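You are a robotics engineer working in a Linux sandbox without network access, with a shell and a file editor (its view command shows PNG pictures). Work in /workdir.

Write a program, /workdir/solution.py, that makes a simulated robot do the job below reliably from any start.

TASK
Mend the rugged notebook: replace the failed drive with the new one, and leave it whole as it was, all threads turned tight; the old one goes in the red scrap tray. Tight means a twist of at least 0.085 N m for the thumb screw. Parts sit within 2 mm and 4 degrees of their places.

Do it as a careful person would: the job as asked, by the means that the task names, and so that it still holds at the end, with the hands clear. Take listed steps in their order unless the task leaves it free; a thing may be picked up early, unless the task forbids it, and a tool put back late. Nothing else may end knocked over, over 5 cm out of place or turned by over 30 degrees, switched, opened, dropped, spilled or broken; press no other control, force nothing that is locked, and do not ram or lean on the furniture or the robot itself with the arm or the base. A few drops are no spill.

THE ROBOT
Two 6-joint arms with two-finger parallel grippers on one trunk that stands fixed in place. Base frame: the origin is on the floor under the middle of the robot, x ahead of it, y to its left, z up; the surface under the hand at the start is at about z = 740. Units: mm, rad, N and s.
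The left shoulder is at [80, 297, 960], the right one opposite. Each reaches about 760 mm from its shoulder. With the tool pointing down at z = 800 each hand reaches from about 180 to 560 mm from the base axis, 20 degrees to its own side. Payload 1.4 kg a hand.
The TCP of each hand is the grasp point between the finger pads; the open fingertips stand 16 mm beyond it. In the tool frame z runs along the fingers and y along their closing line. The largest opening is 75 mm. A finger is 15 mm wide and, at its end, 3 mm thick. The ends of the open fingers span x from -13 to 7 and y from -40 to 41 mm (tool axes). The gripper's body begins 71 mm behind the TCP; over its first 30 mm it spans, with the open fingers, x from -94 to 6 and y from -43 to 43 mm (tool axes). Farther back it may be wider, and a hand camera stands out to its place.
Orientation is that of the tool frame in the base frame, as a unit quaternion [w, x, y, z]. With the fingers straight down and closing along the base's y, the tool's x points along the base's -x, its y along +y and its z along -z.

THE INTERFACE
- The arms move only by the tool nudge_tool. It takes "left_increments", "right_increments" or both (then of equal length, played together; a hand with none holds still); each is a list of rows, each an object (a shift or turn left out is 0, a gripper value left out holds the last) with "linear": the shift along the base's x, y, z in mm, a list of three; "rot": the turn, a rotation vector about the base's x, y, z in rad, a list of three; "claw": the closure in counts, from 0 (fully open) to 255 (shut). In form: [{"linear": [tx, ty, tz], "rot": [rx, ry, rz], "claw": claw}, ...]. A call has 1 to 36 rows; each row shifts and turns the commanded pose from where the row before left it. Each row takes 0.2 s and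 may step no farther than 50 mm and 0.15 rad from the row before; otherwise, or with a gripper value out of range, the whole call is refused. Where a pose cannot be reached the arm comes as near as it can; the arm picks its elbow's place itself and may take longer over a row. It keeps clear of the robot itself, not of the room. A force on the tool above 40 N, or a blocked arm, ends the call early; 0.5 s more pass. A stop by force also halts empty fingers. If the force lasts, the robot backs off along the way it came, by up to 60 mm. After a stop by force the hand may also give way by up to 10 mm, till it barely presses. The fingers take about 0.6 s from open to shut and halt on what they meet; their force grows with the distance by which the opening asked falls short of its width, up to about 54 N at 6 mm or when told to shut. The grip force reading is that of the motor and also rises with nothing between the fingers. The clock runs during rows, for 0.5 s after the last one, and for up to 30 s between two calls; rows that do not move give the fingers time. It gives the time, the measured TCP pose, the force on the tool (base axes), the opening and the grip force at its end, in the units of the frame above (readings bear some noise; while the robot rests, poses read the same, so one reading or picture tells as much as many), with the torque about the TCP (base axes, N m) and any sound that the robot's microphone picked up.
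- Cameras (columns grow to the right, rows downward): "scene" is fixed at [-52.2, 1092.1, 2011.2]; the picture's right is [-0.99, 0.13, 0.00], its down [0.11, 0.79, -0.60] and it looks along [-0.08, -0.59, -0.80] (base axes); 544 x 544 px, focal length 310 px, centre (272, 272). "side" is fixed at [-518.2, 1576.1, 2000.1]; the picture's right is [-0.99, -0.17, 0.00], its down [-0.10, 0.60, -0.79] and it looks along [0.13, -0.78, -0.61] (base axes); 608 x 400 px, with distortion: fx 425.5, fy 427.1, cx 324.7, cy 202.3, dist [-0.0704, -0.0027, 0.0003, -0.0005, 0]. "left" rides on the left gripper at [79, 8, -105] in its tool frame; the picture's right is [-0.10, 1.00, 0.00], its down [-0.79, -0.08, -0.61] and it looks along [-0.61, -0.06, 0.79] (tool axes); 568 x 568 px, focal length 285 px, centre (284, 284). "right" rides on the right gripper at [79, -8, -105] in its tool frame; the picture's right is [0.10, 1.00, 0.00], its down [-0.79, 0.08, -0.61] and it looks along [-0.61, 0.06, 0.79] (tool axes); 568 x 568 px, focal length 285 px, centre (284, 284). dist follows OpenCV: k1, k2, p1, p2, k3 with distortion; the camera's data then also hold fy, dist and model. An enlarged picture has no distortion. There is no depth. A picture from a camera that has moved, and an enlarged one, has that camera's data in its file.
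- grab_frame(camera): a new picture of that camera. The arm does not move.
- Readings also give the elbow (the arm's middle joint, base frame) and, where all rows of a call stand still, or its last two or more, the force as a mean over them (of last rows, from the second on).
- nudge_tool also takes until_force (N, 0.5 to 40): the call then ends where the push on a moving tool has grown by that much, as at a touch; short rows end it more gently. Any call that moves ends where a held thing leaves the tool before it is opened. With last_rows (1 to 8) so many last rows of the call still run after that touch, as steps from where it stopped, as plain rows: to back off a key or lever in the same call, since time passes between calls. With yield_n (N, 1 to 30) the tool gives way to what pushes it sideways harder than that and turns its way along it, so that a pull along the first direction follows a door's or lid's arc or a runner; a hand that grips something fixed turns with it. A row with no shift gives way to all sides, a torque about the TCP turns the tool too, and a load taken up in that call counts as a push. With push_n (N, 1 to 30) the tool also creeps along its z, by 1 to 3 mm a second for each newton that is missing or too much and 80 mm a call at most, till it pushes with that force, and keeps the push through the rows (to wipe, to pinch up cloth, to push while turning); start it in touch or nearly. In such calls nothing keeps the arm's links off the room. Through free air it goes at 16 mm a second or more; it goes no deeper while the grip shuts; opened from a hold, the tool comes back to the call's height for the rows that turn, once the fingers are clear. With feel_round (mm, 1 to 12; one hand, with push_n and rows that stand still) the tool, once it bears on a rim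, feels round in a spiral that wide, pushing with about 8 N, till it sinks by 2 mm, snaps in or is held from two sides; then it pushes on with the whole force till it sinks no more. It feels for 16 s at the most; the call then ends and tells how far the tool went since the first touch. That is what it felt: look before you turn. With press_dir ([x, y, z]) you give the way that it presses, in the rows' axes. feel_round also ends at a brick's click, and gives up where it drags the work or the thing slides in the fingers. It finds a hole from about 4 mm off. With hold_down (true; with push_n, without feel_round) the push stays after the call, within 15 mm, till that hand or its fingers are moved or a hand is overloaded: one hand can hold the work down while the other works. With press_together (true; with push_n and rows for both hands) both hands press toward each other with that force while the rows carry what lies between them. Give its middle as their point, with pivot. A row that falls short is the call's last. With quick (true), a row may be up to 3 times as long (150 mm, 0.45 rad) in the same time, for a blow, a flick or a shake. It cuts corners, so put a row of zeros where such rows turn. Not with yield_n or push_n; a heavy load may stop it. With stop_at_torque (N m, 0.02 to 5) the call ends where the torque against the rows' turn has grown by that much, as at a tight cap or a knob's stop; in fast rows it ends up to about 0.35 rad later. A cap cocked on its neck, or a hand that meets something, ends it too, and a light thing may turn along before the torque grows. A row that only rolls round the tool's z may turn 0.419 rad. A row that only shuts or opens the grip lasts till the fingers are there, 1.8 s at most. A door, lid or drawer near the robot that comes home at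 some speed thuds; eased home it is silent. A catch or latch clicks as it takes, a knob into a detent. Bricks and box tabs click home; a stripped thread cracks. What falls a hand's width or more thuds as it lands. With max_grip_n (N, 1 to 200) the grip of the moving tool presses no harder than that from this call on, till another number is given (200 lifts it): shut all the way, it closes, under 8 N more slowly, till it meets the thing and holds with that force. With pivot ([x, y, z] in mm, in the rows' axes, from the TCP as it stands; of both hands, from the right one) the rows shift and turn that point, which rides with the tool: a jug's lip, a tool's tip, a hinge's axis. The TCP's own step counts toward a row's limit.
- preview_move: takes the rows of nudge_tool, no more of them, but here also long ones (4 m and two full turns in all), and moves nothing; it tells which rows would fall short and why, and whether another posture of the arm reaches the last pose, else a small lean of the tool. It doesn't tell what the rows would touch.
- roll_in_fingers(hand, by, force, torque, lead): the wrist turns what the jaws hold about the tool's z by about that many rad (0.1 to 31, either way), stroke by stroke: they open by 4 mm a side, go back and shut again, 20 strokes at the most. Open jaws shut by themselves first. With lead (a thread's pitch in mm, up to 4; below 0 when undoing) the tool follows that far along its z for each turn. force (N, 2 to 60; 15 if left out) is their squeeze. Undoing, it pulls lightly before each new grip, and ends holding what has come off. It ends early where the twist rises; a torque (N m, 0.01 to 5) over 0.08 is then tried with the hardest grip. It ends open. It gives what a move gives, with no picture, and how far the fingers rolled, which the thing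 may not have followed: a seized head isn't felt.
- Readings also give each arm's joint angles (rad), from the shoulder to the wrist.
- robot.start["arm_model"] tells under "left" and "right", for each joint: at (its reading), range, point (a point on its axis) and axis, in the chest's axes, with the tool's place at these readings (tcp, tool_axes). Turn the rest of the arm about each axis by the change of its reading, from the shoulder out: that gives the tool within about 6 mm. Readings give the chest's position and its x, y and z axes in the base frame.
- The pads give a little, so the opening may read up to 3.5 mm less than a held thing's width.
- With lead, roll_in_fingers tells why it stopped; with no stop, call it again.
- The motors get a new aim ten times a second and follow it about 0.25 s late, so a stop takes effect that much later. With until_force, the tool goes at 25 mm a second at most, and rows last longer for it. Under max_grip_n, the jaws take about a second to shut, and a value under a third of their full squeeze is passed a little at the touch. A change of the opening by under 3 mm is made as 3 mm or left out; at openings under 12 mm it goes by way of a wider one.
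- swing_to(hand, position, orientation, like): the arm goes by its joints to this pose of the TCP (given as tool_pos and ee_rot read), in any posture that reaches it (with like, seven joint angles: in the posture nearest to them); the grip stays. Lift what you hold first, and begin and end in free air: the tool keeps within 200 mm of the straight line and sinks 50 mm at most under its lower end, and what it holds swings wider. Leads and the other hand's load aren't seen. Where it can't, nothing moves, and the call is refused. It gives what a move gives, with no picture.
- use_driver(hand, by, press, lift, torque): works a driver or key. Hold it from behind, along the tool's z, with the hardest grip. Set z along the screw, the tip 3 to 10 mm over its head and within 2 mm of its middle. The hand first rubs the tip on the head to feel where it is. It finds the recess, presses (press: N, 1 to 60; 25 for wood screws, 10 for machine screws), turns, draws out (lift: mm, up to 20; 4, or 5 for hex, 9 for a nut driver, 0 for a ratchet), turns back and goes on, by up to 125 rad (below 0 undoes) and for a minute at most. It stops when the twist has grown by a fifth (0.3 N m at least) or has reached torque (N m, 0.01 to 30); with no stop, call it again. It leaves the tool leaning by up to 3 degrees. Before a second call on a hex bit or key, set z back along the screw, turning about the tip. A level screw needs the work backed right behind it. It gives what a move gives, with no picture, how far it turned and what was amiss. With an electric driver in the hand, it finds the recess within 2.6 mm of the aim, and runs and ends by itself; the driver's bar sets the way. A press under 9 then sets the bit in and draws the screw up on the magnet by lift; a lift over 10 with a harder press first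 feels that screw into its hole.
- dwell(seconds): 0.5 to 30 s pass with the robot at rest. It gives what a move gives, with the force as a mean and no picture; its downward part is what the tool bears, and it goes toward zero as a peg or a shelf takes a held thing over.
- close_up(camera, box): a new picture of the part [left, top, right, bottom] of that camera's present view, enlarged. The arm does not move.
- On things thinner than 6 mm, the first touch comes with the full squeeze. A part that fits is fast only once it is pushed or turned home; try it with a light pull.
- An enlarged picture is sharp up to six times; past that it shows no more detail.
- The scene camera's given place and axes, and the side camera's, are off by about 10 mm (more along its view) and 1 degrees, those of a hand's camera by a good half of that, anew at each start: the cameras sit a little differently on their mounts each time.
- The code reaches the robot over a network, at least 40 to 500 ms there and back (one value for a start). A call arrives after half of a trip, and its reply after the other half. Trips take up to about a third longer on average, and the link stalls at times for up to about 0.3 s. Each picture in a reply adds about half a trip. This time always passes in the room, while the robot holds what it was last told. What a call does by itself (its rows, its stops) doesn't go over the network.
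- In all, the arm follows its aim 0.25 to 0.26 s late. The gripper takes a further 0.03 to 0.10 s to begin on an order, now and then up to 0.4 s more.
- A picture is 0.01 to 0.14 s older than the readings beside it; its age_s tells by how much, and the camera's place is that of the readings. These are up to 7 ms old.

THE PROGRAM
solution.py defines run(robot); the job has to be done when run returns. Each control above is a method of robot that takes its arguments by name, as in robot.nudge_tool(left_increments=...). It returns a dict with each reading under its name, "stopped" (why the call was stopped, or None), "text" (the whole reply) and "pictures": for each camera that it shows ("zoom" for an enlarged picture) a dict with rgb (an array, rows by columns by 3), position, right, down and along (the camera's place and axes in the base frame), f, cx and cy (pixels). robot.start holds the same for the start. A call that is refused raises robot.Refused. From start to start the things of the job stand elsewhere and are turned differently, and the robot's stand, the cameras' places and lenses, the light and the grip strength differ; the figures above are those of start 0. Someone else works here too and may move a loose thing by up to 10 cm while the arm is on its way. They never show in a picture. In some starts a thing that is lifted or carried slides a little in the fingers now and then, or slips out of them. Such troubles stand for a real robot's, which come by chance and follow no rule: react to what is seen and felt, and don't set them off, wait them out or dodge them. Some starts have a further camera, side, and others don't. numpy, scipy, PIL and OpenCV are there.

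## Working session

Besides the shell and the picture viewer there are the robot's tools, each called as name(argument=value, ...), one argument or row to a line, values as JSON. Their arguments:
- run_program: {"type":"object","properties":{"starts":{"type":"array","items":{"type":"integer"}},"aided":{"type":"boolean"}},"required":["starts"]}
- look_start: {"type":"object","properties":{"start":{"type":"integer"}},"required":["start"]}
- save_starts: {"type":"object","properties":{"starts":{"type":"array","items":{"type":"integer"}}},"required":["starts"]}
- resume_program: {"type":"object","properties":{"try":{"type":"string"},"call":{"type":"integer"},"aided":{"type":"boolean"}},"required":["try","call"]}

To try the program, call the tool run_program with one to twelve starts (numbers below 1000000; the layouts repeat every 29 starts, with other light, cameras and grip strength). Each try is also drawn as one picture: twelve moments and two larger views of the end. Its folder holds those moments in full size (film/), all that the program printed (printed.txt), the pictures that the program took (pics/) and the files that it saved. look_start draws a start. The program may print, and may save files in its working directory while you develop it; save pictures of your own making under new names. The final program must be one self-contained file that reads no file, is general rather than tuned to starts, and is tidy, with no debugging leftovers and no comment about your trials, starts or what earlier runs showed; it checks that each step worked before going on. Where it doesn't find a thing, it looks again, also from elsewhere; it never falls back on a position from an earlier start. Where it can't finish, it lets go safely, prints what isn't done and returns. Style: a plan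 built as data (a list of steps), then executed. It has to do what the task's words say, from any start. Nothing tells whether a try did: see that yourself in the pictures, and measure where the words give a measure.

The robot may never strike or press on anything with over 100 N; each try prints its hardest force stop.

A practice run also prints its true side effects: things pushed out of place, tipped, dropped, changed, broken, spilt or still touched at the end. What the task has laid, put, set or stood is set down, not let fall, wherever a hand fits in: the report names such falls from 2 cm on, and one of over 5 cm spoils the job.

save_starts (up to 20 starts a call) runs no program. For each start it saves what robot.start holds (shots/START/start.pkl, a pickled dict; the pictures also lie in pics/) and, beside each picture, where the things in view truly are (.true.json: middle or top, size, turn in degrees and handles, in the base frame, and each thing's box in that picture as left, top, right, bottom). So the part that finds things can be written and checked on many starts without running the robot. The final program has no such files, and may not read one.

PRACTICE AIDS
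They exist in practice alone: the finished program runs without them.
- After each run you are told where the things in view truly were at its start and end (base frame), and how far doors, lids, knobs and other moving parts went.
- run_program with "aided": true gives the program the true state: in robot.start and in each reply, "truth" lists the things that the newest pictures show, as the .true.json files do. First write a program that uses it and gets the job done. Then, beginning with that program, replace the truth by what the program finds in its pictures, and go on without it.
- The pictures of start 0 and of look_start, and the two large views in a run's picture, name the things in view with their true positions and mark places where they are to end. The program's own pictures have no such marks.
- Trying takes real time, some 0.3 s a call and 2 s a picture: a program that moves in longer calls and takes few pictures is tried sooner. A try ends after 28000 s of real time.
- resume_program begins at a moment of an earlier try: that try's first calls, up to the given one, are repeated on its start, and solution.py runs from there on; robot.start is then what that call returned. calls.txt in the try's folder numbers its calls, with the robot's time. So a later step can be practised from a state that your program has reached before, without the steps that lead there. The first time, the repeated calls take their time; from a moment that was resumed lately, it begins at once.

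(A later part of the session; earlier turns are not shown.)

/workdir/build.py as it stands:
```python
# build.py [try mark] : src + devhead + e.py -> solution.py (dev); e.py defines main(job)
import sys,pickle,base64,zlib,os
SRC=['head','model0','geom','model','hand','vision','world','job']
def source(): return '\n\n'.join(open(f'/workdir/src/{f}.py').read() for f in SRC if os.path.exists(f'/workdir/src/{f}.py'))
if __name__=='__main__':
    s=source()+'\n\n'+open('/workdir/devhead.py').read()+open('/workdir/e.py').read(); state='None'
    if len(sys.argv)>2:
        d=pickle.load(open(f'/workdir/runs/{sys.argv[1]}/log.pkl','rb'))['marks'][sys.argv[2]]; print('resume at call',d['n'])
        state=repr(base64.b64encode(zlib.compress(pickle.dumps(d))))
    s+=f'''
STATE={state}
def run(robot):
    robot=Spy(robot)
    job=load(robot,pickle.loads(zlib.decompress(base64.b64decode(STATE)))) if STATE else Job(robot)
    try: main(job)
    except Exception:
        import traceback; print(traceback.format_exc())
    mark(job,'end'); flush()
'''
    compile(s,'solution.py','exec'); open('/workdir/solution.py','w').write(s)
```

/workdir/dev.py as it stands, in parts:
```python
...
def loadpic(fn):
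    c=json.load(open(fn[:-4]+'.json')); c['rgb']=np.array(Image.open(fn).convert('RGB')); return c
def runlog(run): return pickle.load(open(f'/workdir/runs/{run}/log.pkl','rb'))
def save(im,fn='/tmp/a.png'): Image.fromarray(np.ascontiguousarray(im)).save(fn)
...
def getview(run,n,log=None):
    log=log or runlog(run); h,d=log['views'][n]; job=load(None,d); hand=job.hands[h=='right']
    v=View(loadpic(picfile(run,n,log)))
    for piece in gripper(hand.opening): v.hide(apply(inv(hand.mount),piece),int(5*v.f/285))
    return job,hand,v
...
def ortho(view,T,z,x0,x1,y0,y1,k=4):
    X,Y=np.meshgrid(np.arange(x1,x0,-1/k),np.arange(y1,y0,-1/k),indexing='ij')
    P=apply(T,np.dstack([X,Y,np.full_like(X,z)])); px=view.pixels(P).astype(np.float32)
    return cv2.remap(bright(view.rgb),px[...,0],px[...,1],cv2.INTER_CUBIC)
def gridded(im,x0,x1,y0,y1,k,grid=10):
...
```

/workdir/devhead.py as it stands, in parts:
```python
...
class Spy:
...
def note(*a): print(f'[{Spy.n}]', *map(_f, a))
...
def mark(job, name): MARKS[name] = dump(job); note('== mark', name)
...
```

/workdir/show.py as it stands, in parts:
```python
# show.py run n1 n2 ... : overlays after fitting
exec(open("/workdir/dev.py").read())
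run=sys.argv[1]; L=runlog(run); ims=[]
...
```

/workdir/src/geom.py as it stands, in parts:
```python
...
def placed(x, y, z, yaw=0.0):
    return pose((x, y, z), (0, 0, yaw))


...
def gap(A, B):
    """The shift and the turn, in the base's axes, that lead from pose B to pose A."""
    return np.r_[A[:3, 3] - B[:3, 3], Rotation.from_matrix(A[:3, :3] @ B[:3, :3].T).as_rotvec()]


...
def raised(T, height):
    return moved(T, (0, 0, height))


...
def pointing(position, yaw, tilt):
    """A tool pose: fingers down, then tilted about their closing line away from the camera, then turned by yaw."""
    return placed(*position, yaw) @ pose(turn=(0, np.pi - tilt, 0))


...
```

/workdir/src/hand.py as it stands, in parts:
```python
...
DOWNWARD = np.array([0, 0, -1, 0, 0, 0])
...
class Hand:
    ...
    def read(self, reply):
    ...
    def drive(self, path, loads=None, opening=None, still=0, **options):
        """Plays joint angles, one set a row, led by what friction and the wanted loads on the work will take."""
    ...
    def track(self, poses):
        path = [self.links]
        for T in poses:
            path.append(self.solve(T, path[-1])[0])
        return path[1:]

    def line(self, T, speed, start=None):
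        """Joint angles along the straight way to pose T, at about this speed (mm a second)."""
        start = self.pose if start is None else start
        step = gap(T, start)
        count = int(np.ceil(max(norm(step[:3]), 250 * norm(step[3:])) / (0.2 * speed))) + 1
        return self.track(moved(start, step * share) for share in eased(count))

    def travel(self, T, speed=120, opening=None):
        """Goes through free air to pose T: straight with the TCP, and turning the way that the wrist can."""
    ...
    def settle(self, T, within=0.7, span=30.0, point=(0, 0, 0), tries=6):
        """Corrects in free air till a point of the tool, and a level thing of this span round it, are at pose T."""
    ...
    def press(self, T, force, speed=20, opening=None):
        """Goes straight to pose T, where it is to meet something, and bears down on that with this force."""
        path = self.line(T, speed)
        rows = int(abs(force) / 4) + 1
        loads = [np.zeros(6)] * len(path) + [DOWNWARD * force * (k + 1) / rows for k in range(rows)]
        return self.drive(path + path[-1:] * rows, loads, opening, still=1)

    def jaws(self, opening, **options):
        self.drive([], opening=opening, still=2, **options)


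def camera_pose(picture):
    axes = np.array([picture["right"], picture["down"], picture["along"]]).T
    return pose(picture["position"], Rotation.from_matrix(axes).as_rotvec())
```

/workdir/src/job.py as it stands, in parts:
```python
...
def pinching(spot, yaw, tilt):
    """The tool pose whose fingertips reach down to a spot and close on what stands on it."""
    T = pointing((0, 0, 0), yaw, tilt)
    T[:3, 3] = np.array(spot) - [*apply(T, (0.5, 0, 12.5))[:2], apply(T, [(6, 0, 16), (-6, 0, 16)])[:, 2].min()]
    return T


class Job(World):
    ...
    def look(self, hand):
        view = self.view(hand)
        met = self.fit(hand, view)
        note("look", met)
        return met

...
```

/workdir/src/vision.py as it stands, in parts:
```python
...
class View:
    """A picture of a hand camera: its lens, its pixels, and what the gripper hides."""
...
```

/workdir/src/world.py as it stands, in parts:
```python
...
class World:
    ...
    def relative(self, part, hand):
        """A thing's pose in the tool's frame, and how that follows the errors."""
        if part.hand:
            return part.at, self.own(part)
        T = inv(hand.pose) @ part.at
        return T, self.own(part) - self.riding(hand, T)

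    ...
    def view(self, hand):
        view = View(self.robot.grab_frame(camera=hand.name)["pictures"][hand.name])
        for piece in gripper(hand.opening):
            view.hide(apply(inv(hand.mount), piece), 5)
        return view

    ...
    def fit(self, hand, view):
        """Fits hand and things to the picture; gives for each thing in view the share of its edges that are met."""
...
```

```bash
cd /workdir && head -30 runs/022_start1/printed.txt | cut -c1-250; ls runs/022_start1/pics | grep png | tr '\n' ' '
```

```text
[269] look notebook:0.94 cover:0.71
[271] look notebook:0.93 cover:0.68
[274] look notebook:0.93 cover:0.65
[275] [-1.75  0.35 -0.82  0.31  0.31 -0.08] [-0.59 -0.68  2.53]
[277] look notebook:0.96 cover:0.48
[277] 11.20 [-0.19 -0.23  1.09]
[277] == mark gripped
[279] look notebook:0.81 cover:0.91
[279] 4 [-0.39 -0.03  1.94  0.09  0.23  0.01] [ 2.49 -0.94 -2.25] [([461.0, 165.0, 791.0], -90.0, 0)] [([511.0, 76.0, 791.0], 17.0, 0)]
[281] look notebook:1.00 cover:0.52
[281] 8 [-1.28  0.1   4.29  0.12  0.31 -0.01] [ 0.18 -0.11 -2.57] [([460.0, 165.0, 794.0], -90.0, 0)] [([511.0, 77.0, 791.0], 16.0, 0)]
[283] look notebook:0.98 cover:0.46
[283] 14 [-2.38  0.45 12.28  0.14  0.36 -0.02] [ 0.51 -0.19 -2.95] [([459.0, 165.0, 802.0], -90.0, 0)] [([510.0, 77.0, 798.0], 18.0, 0)]
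[285] look notebook:0.97 cover:0.45
[285] 25 [-2.75  0.56 22.23  0.16  0.44 -0.02] [ 0.32  0.14 -3.12] [([459.0, 165.0, 812.0], -90.0, 0)] [([509.0, 77.0, 808.0], 18.0, 0)]
[287] look notebook:0.95 cover:0.76
[287] 60 [-1.99  0.03 57.97  0.11  0.25 -0.05] [-0.8   0.54 -3.34] [([459.0, 165.0, 848.0], -90.0, 0)] [([510.0, 77.0, 844.0], 18.0, 0)]
[290] look notebook:0.09 cover:0.33 battery:0.65
[292] look cover:0.52 battery:0.59
[292] [([460.0, 462.0, 755.0], -90.0, 1)] [([512.0, 374.0, 753.0], 18.0, 1)]
[294] look cover:0.52 battery:0.41
[294] [-2.3 -1.1  2.7] [([463.0, 464.0, 746.0], -90.0, 0)] [([516.0, 378.0, 747.0], 14.0, 37)]
[297] look notebook:0.95 cover:0.88 battery:0.58
[297] [([463.0, 464.0, 746.0], -91.0, 0)] [([461.0, 173.0, 773.0], -90.0, 0), ([516.0, 378.0, 747.0], 14.0, 37)]
[297] == mark open
[299] look notebook:0.52 cover:0.73
[302] look notebook:0.52
[305] look notebook:0.68
[308] look notebook:0.56 battery:0.61
[311] look notebook:0.52
320_left.png 322_left.png 324_left.png 327_left.png 331_left.png 333_left.png 335_left.png 337_left.png 339_left.png 341_left.png 342_side.png 344_left.png 346_left.png 348_left.png 351_left.png 354_left.png 355_zoom.png 357_left.png 358_zoom.png 360_left.png 361_zoom.png 363_left.png 364_zoom.png 366_left.png 367_zoom.png 369_left.png 370_zoom.png 372_left.png 373_zoom.png 376_left.png 377_zoom.png 
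```

View /workdir/runs/022_start1/film.png

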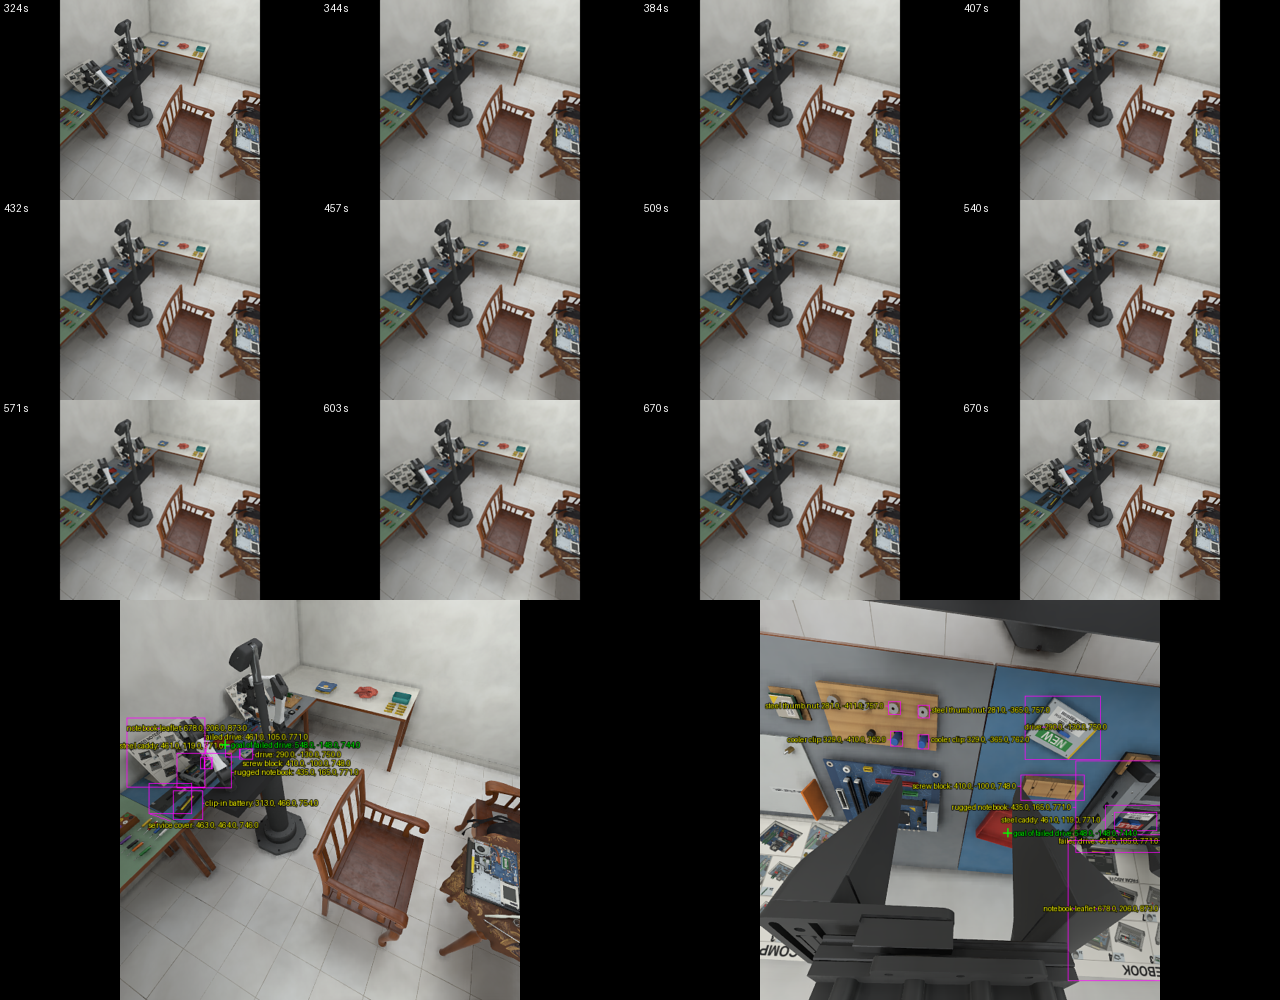

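```bash
cd /workdir && cat mont.py; cd runs/022_start1/pics; python ../../../mont.py /tmp/a.png 3 180 568 341_left.png 346_left.png 348_left.png 351_left.png 354_left.png 355_zoom.png
```

```text
import sys
from PIL import Image, ImageDraw
# mont.py out cols rot size files...
out,cols,rot,size=sys.argv[1],int(sys.argv[2]),int(sys.argv[3]),int(sys.argv[4]); fs=sys.argv[5:]
rows=(len(fs)+cols-1)//cols
M=Image.new('RGB',(cols*size,rows*size))
for i,f in enumerate(fs):
    im=Image.open(f).convert('RGB').rotate(rot); k=size/max(im.size); im=im.resize((int(im.size[0]*k),int(im.size[1]*k)),Image.LANCZOS)
    ImageDraw.Draw(im).text((3,3),f.split('/')[-1],fill=(255,0,255))
    M.paste(im,((i%cols)*size,(i//cols)*size))
M.save(out)
```

View /tmp/a.png

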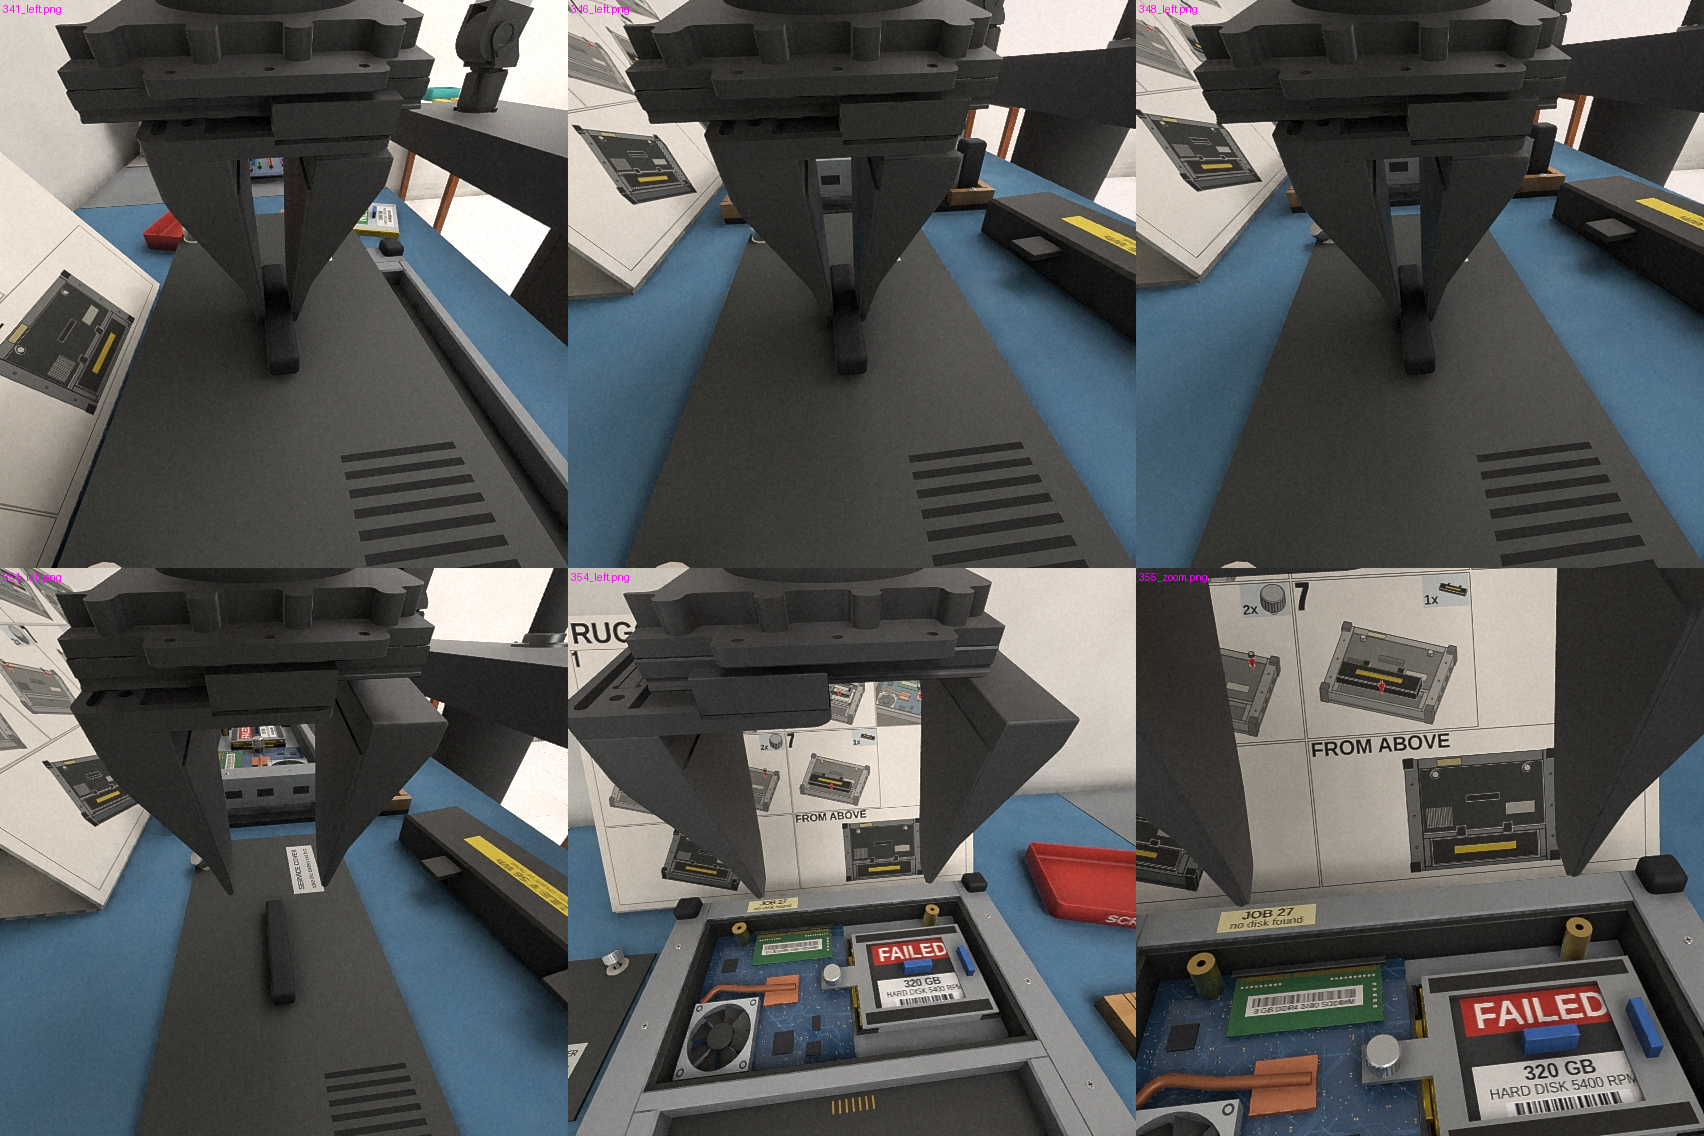

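```bash
cd /workdir/runs/022_start1/pics; python ../../../mont.py /tmp/a.png 3 180 600 357_left.png 360_left.png 363_left.png 366_left.png 369_left.png 372_left.png
```

```text
(no output)
```

View /tmp/a.png

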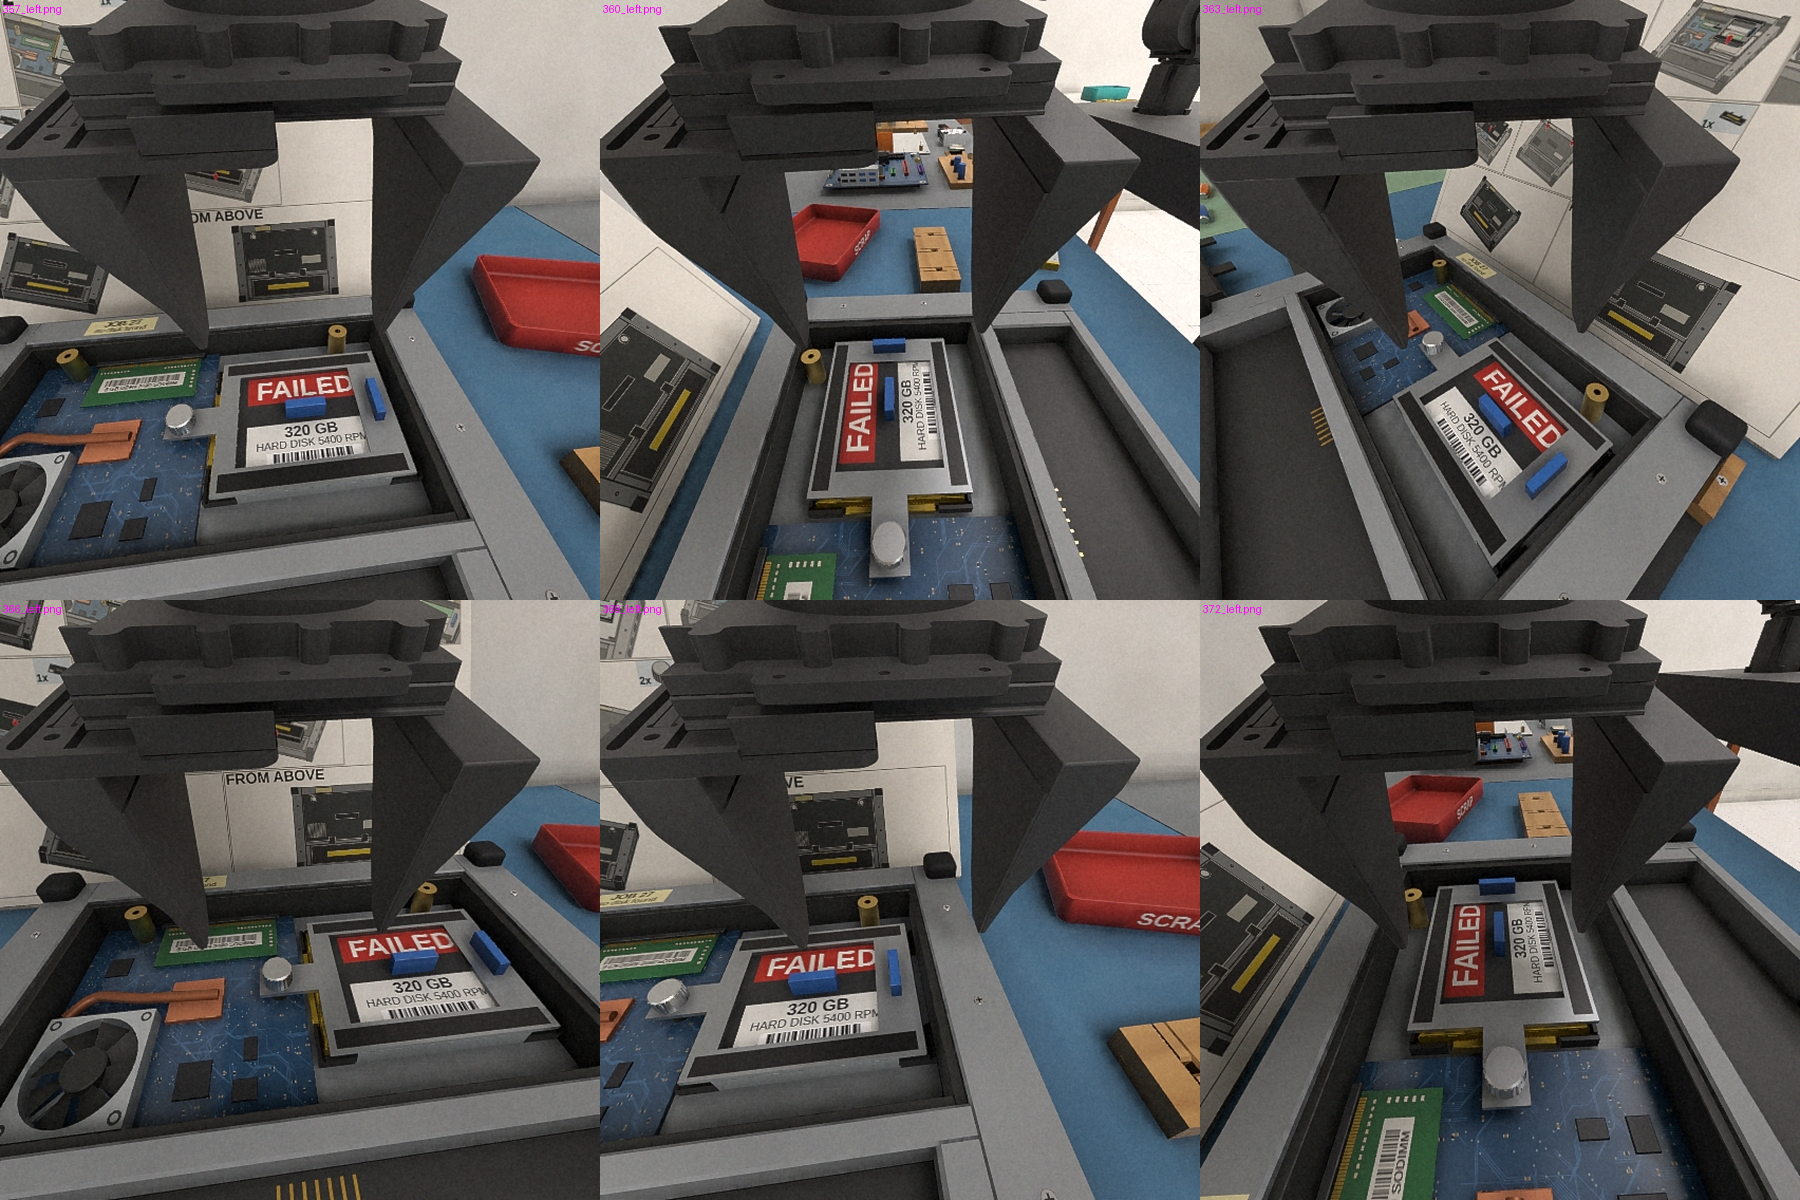

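```bash
cd /workdir && cat > /tmp/o.py <<'EOF'
exec(open("/workdir/dev.py").read())
ims=[]
for s in (0,1,2,3,11,13):
    acc=None
    for cam in ('scene',):
        c=loadpic(f'shots/{s}/pics/000_{cam}.png'); v=View(c); T=inv(camera_pose(c))
        im=ortho(v,T,740,100,900,-500,900,k=.45); acc=im
    acc=gridded(acc,100,900,-500,900,.45,100); cv2.putText(acc,str(s),(30,40),0,1,(255,255,0),2); ims.append(acc)
save(np.vstack([np.hstack(ims[:3]),np.hstack(ims[3:])]))
EOF
python /tmp/o.py
```

```text
(no output)
```

View /tmp/a.png

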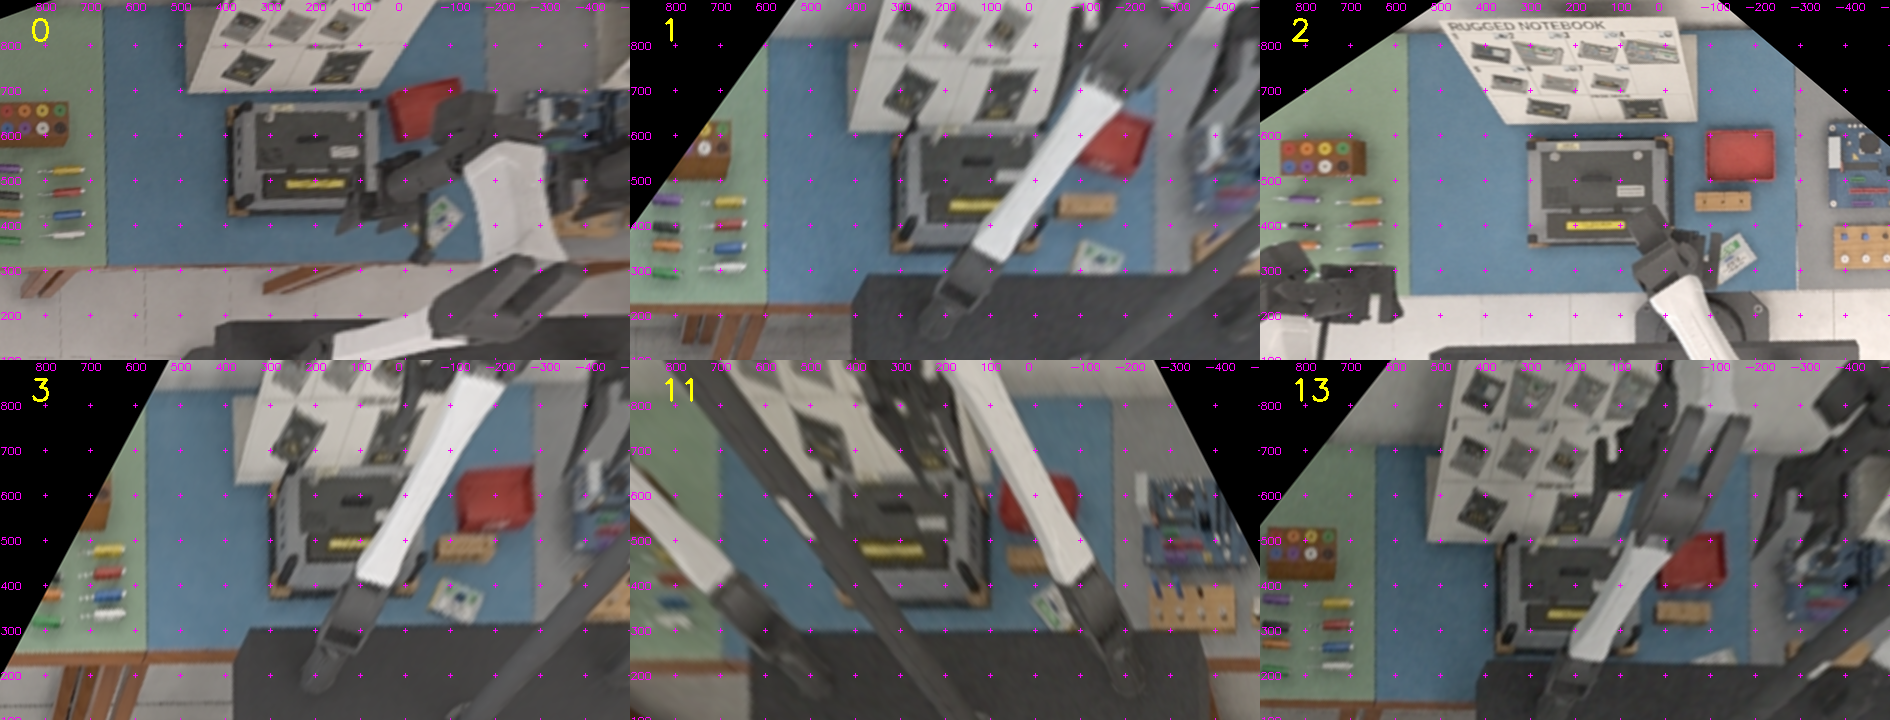

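```bash
cd /workdir && cat > /tmp/o.py <<'EOF'
exec(open("/workdir/dev.py").read())
run='022_start1'; L=runlog(run); ims=[]
for n,z in ((302,34),(305,34),(302,42),(305,42)):
    job,hand,v=getview(run,n,L); job.fit(hand,v)
    T=inv(hand.mount)@job.relative(job.parts['notebook'],hand)[0]
    ims.append(gridded(ortho(v,T,z,-30,85,-130,30,k=5),-30,85,-130,30,5))
save(np.vstack([np.hstack(ims[:2]),np.hstack(ims[2:])]))
EOF
python /tmp/o.py
```

```text
(no output)
```

View /tmp/a.png

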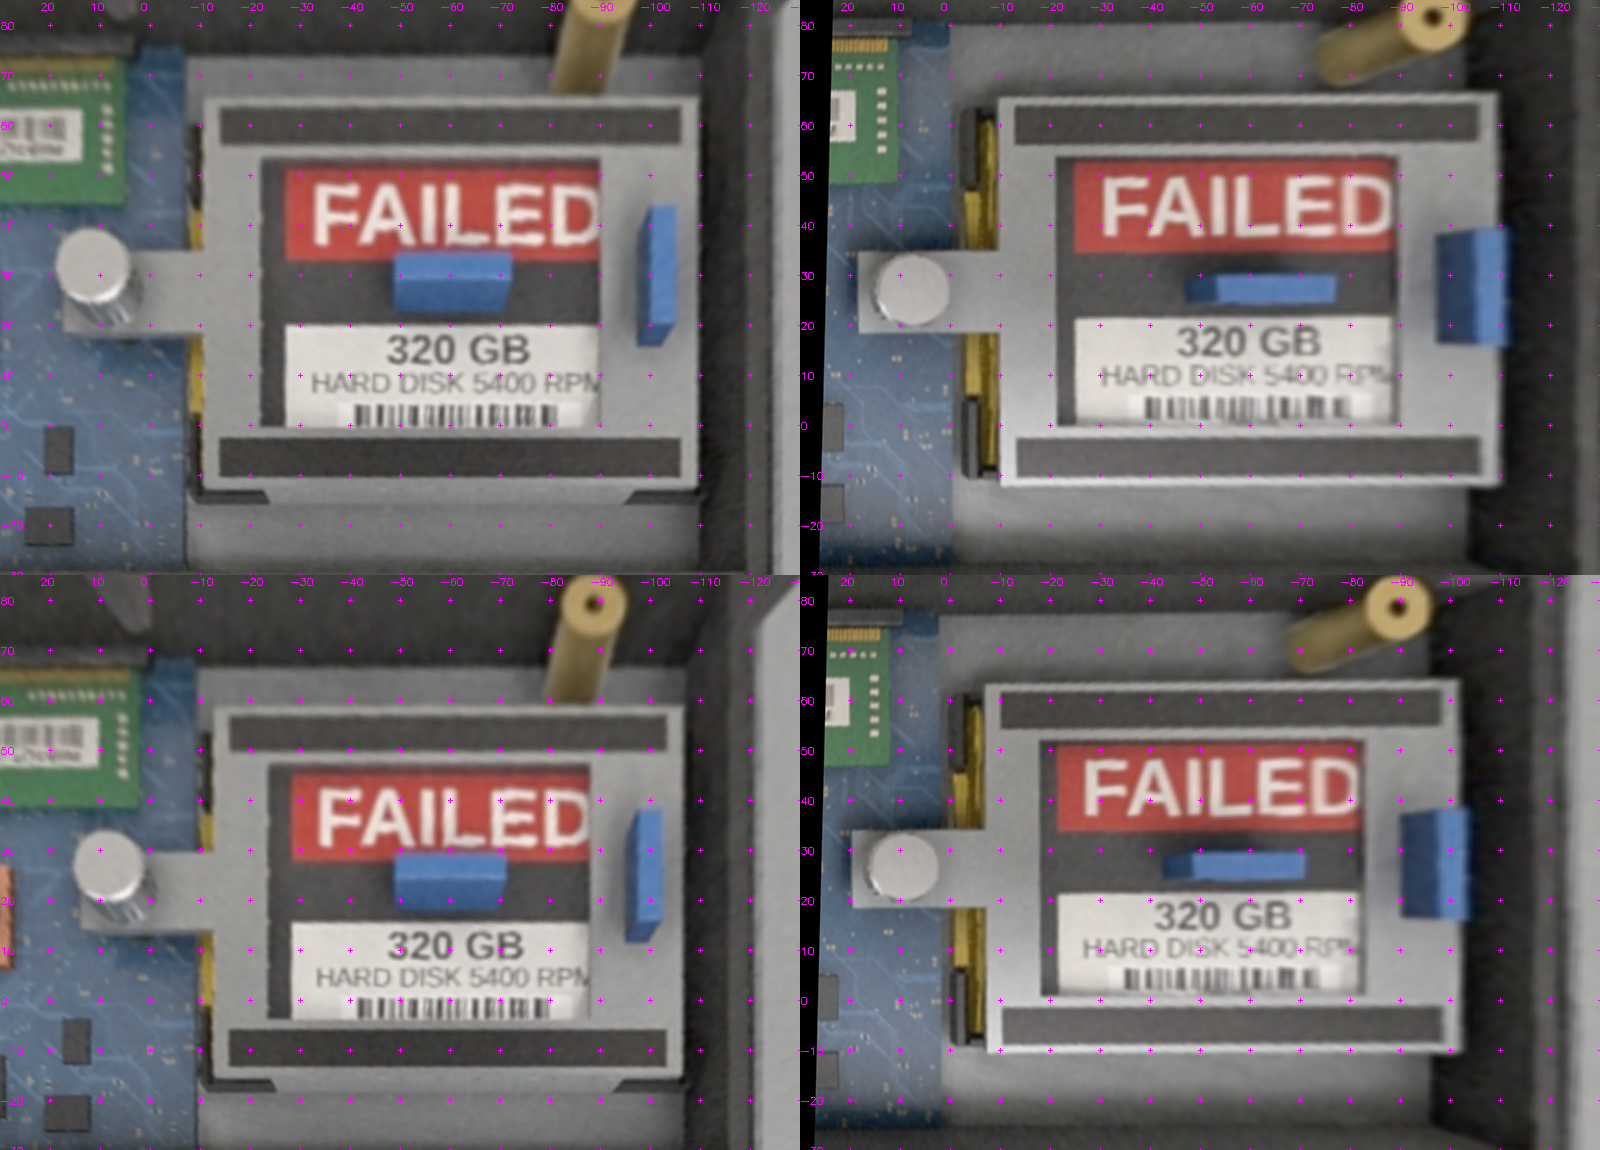

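```bash
cd /workdir && cat > ehead.py <<'EOF'
DEG=np.array([1,1,1,57.3,57.3,57.3])
def last(): return Spy.log[-1][3]
def truth(name): return [(t['centre'],t['yaw'],t['tilt']) for t in last().get('truth',[]) if t['name']==name and 'centre' in t]
EOF
sed -i "s#open('/workdir/devhead.py').read()+open('/workdir/e.py')#open('/workdir/devhead.py').read()+open('/workdir/ehead.py').read()+open('/workdir/e.py')#" build.py
cat > e.py <<'EOF'
def main(job):
    L,R=job.hands; P=job.parts; nb=P['notebook']
    tilt=.25; a,b=-.3-1.5,-.3+1.5
    G=lambda yaw,h=0: nb.at@pinching((26.2,8,34+h),yaw,tilt)
    def arc(a,b,h0,h1,F=None,hop=0,step=.14,still=1,**kw):
        n=int(abs(a-b)/step)+1; return L.drive(L.track(G(a+(b-a)*s,h0+(h1-h0)*s+hop*np.sin(np.pi*s)**.5) for s in np.linspace(0,1,n+1)[1:]*.99999),None if F is None else [DOWNWARD*F]*n,still=still,**kw)
    L.travel(G(a,40),opening=40); job.look(L); L.settle(G(a,15),1.5); job.look(L)
    L.drive(L.line(G(a,1),30),opening=26,still=2)
    turned=0; h=lambda t:1+min(t*.7/2/np.pi,5)
    for k in range(16):
        if k: L.jaws(26); arc(b,a,h(turned),h(turned),hop=3)
        e=gap(L.pose,G(a,h(turned)))[:3]
        L.jaws(0,max_grip_n=200 if k==0 else 25); op=L.opening
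        arc(a,b,h(turned),h(turned+b-a),0); turned+=b-a
        if k%3==0: job.view(L); note(k,round(turned/2/np.pi,2),e,op,L.torque[2],[t for t in truth('thumb screw') if t[0][1]<190])
    L.jaws(30); L.drive(L.line(raised(L.pose,35),40),still=2); job.look(L)
    mark(job,'undone')
    K=lambda h=0: nb.at@pinching((26.5,-100,35+h),0,.25)
    L.travel(K(40),opening=40); job.look(L); L.settle(K(15),1); job.look(L)
    L.drive(L.line(K(0),30),opening=20,still=2); L.jaws(0,max_grip_n=200); job.look(L); note(L.opening,L.force); T=L.pose
    for h in (5,10,20,50):
        L.drive(L.line(raised(T,h),20),still=2); job.look(L); note(h,gap(L.pose,T)[:3],L.force,truth('steel caddy'),truth('thumb screw')[:1])
    park=nb.at@placed(-170,100,-21)@inv(nb.at)@T
    L.travel(raised(park,100)); job.look(L); L.travel(raised(park,15),60); job.look(L); L.press(park,2); L.jaws(30); L.drive(L.line(raised(L.pose,60),50),still=2); job.look(L); note(truth('steel caddy'),truth('thumb screw'))
    for pos,yaw,tilt in (((-170,50,80),1.3,.25),((-170,50,80),-1.4,.25),((-150,50,70),0,.35),((26,-55,100),0,.25),((26,-40,80),-1.5,.25),((26,-55,90),1.0,.25)):
        L.travel(nb.at@pointing(pos,yaw,tilt),opening=75); job.look(L)
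    mark(job,'caddy out')
    K=lambda h=0: nb.at@pinching((26.5,-60,32+h),-np.pi/2,.25)
    L.travel(K(40),opening=40); job.look(L); L.settle(K(15),1); job.look(L)
    L.drive(L.line(K(0),30),opening=20,still=2); L.jaws(0,max_grip_n=200); job.look(L); note(L.opening,L.force); T=L.pose
    for h in (5,10,15,20,25,30,50):
        L.drive(L.line(raised(T,h),20),still=2); job.look(L); note(h,gap(L.pose,T)[:3],L.force,truth('failed drive'))
    park=nb.at@placed(-196,0,-21)@inv(nb.at)@T
    L.travel(raised(park,100)); job.look(L); L.travel(raised(park,15),60); job.look(L); L.press(park,2); L.jaws(30); L.drive(L.line(raised(L.pose,60),50),still=2); job.look(L); note(truth('failed drive'))
    for pos,yaw,tilt in (((-170,-60,80),.8,.25),((-170,-60,80),-1.4,.25),((-150,-60,70),0,.35),((26,-55,100),0,.25),((26,-40,80),-1.5,.25),((26,-55,90),1.0,.25),((40,20,110),0,.15),((26,40,100),-1.5,.15),((26,0,100),1.2,.15)):
        L.travel(nb.at@pointing(pos,yaw,tilt),opening=75); job.look(L)
EOF
python build.py 022_start1 end
```

```text
resume at call 321
```

resume_program(
  try="022_start1",
  call=321,
  aided=true,
)

```text
start 1: the program ran to its end; ended at 1081 s after 171 calls; force stops 1, the hardest at 41 N; side effects: wl laptop was pushed out of place; picture: runs/023_start1/film.png
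truly, at the start (base frame, mm): service cover middle [461.0, 165.0, 789.0], turned -90.0 degrees; drive middle [290.0, -130.0, 750.0], turned -110.0 degrees; clip-in battery middle [373.0, 165.0, 782.0], turned -90.0 degrees; thumb screw middle [511.0, 253.0, 786.0], turned -90.0 degrees; thumb screw middle [511.0, 77.0, 786.0], turned -90.0 degrees; red scrap tray top [548.0, -148.0, 744.0], turned -107.0 degrees; rugged notebook middle [435.0, 165.0, 771.0], turned -90.0 degrees; screw block middle [410.0, -100.0, 748.0], turned -90.0 degrees; steel thumb nut middle [281.0, -365.0, 757.0], turned 90.0 degrees; cooler clip middle [329.0, -365.0, 762.0], turned -90.0 degrees; red scrap tray middle [548.0, -148.0, 752.0], turned -107.0 degrees; notebook leaflet middle [678.0, 206.0, 873.0], turned -90.0 degrees; cooler clip middle [329.0, -410.0, 762.0], turned -90.0 degrees
truly, at the end (base frame, mm): steel caddy middle [369.0, 69.0, 781.0], turned -119.0 degrees; service cover middle [463.0, 464.0, 746.0], turned -91.0 degrees; drive middle [290.0, -130.0, 750.0], turned -110.0 degrees; clip-in battery middle [313.0, 466.0, 754.0], turned -81.0 degrees; thumb screw middle [395.0, 116.0, 785.0], turned 112.0 degrees; thumb screw middle [512.0, 555.0, 747.0], turned -37.0 degrees; thumb screw middle [516.0, 378.0, 747.0], turned 14.0 degrees; failed drive middle [362.0, 56.0, 782.0], turned -119.0 degrees; red scrap tray top [548.0, -148.0, 744.0], turned -107.0 degrees; rugged notebook middle [368.0, 121.0, 779.0], turned -119.0 degrees; notebook leaflet middle [678.0, 206.0, 873.0], turned -90.0 degrees; steel thumb nut middle [281.0, -365.0, 757.0], turned 90.0 degrees; cooler clip middle [329.0, -365.0, 762.0], turned -90.0 degrees; steel thumb nut middle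 [281.0, -411.0, 757.0], turned 90.0 degrees; cooler clip middle [329.0, -410.0, 762.0], turned -90.0 degrees; screw block middle [410.0, -100.0, 748.0], turned -90.0 degrees
ook:0.67
[415] 10 [-6.92  4.11  0.96] [ 4.23 -3.05 -0.73] [([461.0, 119.0, 771.0], -90.0, 0)] [([462.0, 173.0, 778.0], 147.0, 0)]
[417] look notebook:0.67
[417] 20 [-1.26  0.89 17.73] [-0.72  0.3  -1.6 ] [([461.0, 119.0, 771.0], -90.0, 0)] [([462.0, 173.0, 778.0], 147.0, 0)]
[419] look notebook:0.58
[419] 50 [-0.9   0.04 49.31] [-0.31  0.14 -1.96] [([461.0, 119.0, 771.0], -90.0, 0)] [([462.0, 173.0, 778.0], 147.0, 0)]
[421] look notebook:0.78 cover:0.91 battery:0.73
[423] look notebook:0.72 cover:1.00
[427] look notebook:0.73 cover:0.99
[427] [([461.0, 119.0, 771.0], -90.0, 0)] [([462.0, 173.0, 778.0], 147.0, 0), ([512.0, 555.0, 747.0], -37.0, 37), ([516.0, 378.0, 747.0], 14.0, 37)]
[429] look notebook:0.72 cover:0.99 battery:0.76
[431] look notebook:0.80
[433] look notebook:0.73 cover:0.94 battery:0.80
[435] look notebook:0.61
[437] look notebook:0.74
[439] look notebook:0.56 battery:0.92
[439] == mark caddy out
[441] look notebook:0.79
[448] look notebook:0.87
[451] look notebook:0.84
[451] 4.20 [ 2.61 -1.63  2.22]
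[453] look notebook:0.33
[453] 5 [-0.7   0.39  0.94] [-0.51 -0.36 -6.49] [([461.0, 105.0, 771.0], -90.0, 0)]
[455] look notebook:0.51
[455] 10 [-0.8   0.46  1.41] [-0.9  -0.06 -7.38] [([461.0, 105.0, 771.0], -90.0, 0)]
[457] look notebook:0.25
[457] 15 [-1.52  0.88  2.43] [  0.19  -0.68 -11.64] [([461.0, 105.0, 772.0], -90.0, 0)]
[459] look notebook:0.22
[459] 20 [-2.04  1.06  3.68] [  0.16   0.2  -14.59] [([460.0, 105.0, 773.0], -90.0, 0)]
[461] look notebook:0.14
[461] 25 [-2.12  1.48  7.37] [  4.17  -1.12 -15.79] [([460.0, 105.0, 776.0], -90.0, 1)]
[463] look notebook:0.14
[463] 30 [-3.03  1.92 15.86] [  3.93  -1.54 -14.62] [([459.0, 106.0, 784.0], -91.0, 3)]
[465] look notebook:0.08
[465] 50 [-6.67  4.16 38.83] [  1.25   0.91 -16.22] [([456.0, 108.0, 806.0], -91.0, 10)]
[467] look notebook:0.08
[468] STOP stopped in row 8 (left hand): the held thing left the tool; the commanded pose is now the measured one
[469] look notebook:0.19
[470] STOP stopped in row 13 (left hand): the force on the tool passed its limit at 41 N (the readings are from after the stop); the commanded pose is now the me
[473] look notebook:0.14
[473] [([322.0, 61.0, 783.0], -128.0, 3)]
[475] look notebook:0.15 cover:1.00
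[477] look notebook:0.12
[479] look notebook:0.17
[481] look notebook:0.26
[483] look notebook:0.06
[485] look notebook:0.16 battery:0.31
[487] look notebook:0.29 cover:0.18
[489] look notebook:0.06
[492] look notebook:0.28 cover:0.79
[492] == mark end
```

```bash
cd /workdir && grep -v look runs/023_start1/printed.txt | cut -c1-200; grep look runs/023_start1/printed.txt | cut -d' ' -f1,3 | tr '\n' ' '
```

```text
[331] 0 0.48 [-0.69  0.49 -1.91] 12.60 -0.06 [([461.0, 173.0, 774.0], 82.0, 0)]
[344] 3 1.91 [ 0.   -0.21 -0.59] 12.80 -0.02 [([461.0, 173.0, 775.0], -122.0, 0)]
[357] 6 3.34 [-0.88  0.38 -0.94] 12.80 -0.04 [([461.0, 173.0, 776.0], 36.0, 0)]
[370] 9 4.77 [-0.47  0.09  0.03] 12.80 -0.04 [([461.0, 173.0, 777.0], -168.0, 0)]
[383] 12 6.21 [ 0.6   0.54 -0.58] 12.80 -0.03 [([462.0, 173.0, 778.0], -14.0, 0)]
[396] 15 7.64 [ 0.31  0.72 -1.11] 12.80 -0.05 [([462.0, 173.0, 778.0], 147.0, 1)]
[399] == mark undone
[411] 0.00 [ 0.9  -0.44  2.27]
[413] 5 [-0.57  0.29  4.39] [-0.68  0.35 -0.78] [([461.0, 119.0, 771.0], -90.0, 0)] [([462.0, 173.0, 778.0], 147.0, 0)]
[415] 10 [-6.92  4.11  0.96] [ 4.23 -3.05 -0.73] [([461.0, 119.0, 771.0], -90.0, 0)] [([462.0, 173.0, 778.0], 147.0, 0)]
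[417] 20 [-1.26  0.89 17.73] [-0.72  0.3  -1.6 ] [([461.0, 119.0, 771.0], -90.0, 0)] [([462.0, 173.0, 778.0], 147.0, 0)]
[419] 50 [-0.9   0.04 49.31] [-0.31  0.14 -1.96] [([461.0, 119.0, 771.0], -90.0, 0)] [([462.0, 173.0, 778.0], 147.0, 0)]
[427] [([461.0, 119.0, 771.0], -90.0, 0)] [([462.0, 173.0, 778.0], 147.0, 0), ([512.0, 555.0, 747.0], -37.0, 37), ([516.0, 378.0, 747.0], 14.0, 37)]
[439] == mark caddy out
[451] 4.20 [ 2.61 -1.63  2.22]
[453] 5 [-0.7   0.39  0.94] [-0.51 -0.36 -6.49] [([461.0, 105.0, 771.0], -90.0, 0)]
[455] 10 [-0.8   0.46  1.41] [-0.9  -0.06 -7.38] [([461.0, 105.0, 771.0], -90.0, 0)]
[457] 15 [-1.52  0.88  2.43] [  0.19  -0.68 -11.64] [([461.0, 105.0, 772.0], -90.0, 0)]
[459] 20 [-2.04  1.06  3.68] [  0.16   0.2  -14.59] [([460.0, 105.0, 773.0], -90.0, 0)]
[461] 25 [-2.12  1.48  7.37] [  4.17  -1.12 -15.79] [([460.0, 105.0, 776.0], -90.0, 1)]
[463] 30 [-3.03  1.92 15.86] [  3.93  -1.54 -14.62] [([459.0, 106.0, 784.0], -91.0, 3)]
[465] 50 [-6.67  4.16 38.83] [  1.25   0.91 -16.22] [([456.0, 108.0, 806.0], -91.0, 10)]
[468] STOP stopped in row 8 (left hand): the held thing left the tool; the commanded pose is now the measured one
[470] STOP stopped in row 13 (left hand): the force on the tool passed its limit at 41 N (the readings are from after the stop); the commanded pose is now the me
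[473] [([322.0, 61.0, 783.0], -128.0, 3)]
[492] == mark end
[324] notebook:0.77 [327] notebook:0.75 [399] notebook:0.61 [401] notebook:0.60 [408] notebook:0.64 [411] notebook:0.69 [413] notebook:0.69 [415] notebook:0.67 [417] notebook:0.67 [419] notebook:0.58 [421] notebook:0.78 [423] notebook:0.72 [427] notebook:0.73 [429] notebook:0.72 [431] notebook:0.80 [433] notebook:0.73 [435] notebook:0.61 [437] notebook:0.74 [439] notebook:0.56 [441] notebook:0.79 [448] notebook:0.87 [451] notebook:0.84 [453] notebook:0.33 [455] notebook:0.51 [457] notebook:0.25 [459] notebook:0.22 [461] notebook:0.14 [463] notebook:0.14 [465] notebook:0.08 [467] notebook:0.08 [469] notebook:0.19 [473] notebook:0.14 [475] notebook:0.15 [477] notebook:0.12 [479] notebook:0.17 [481] notebook:0.26 [483] notebook:0.06 [485] notebook:0.16 [487] notebook:0.29 [489] notebook:0.06 [492] notebook:0.28 
```

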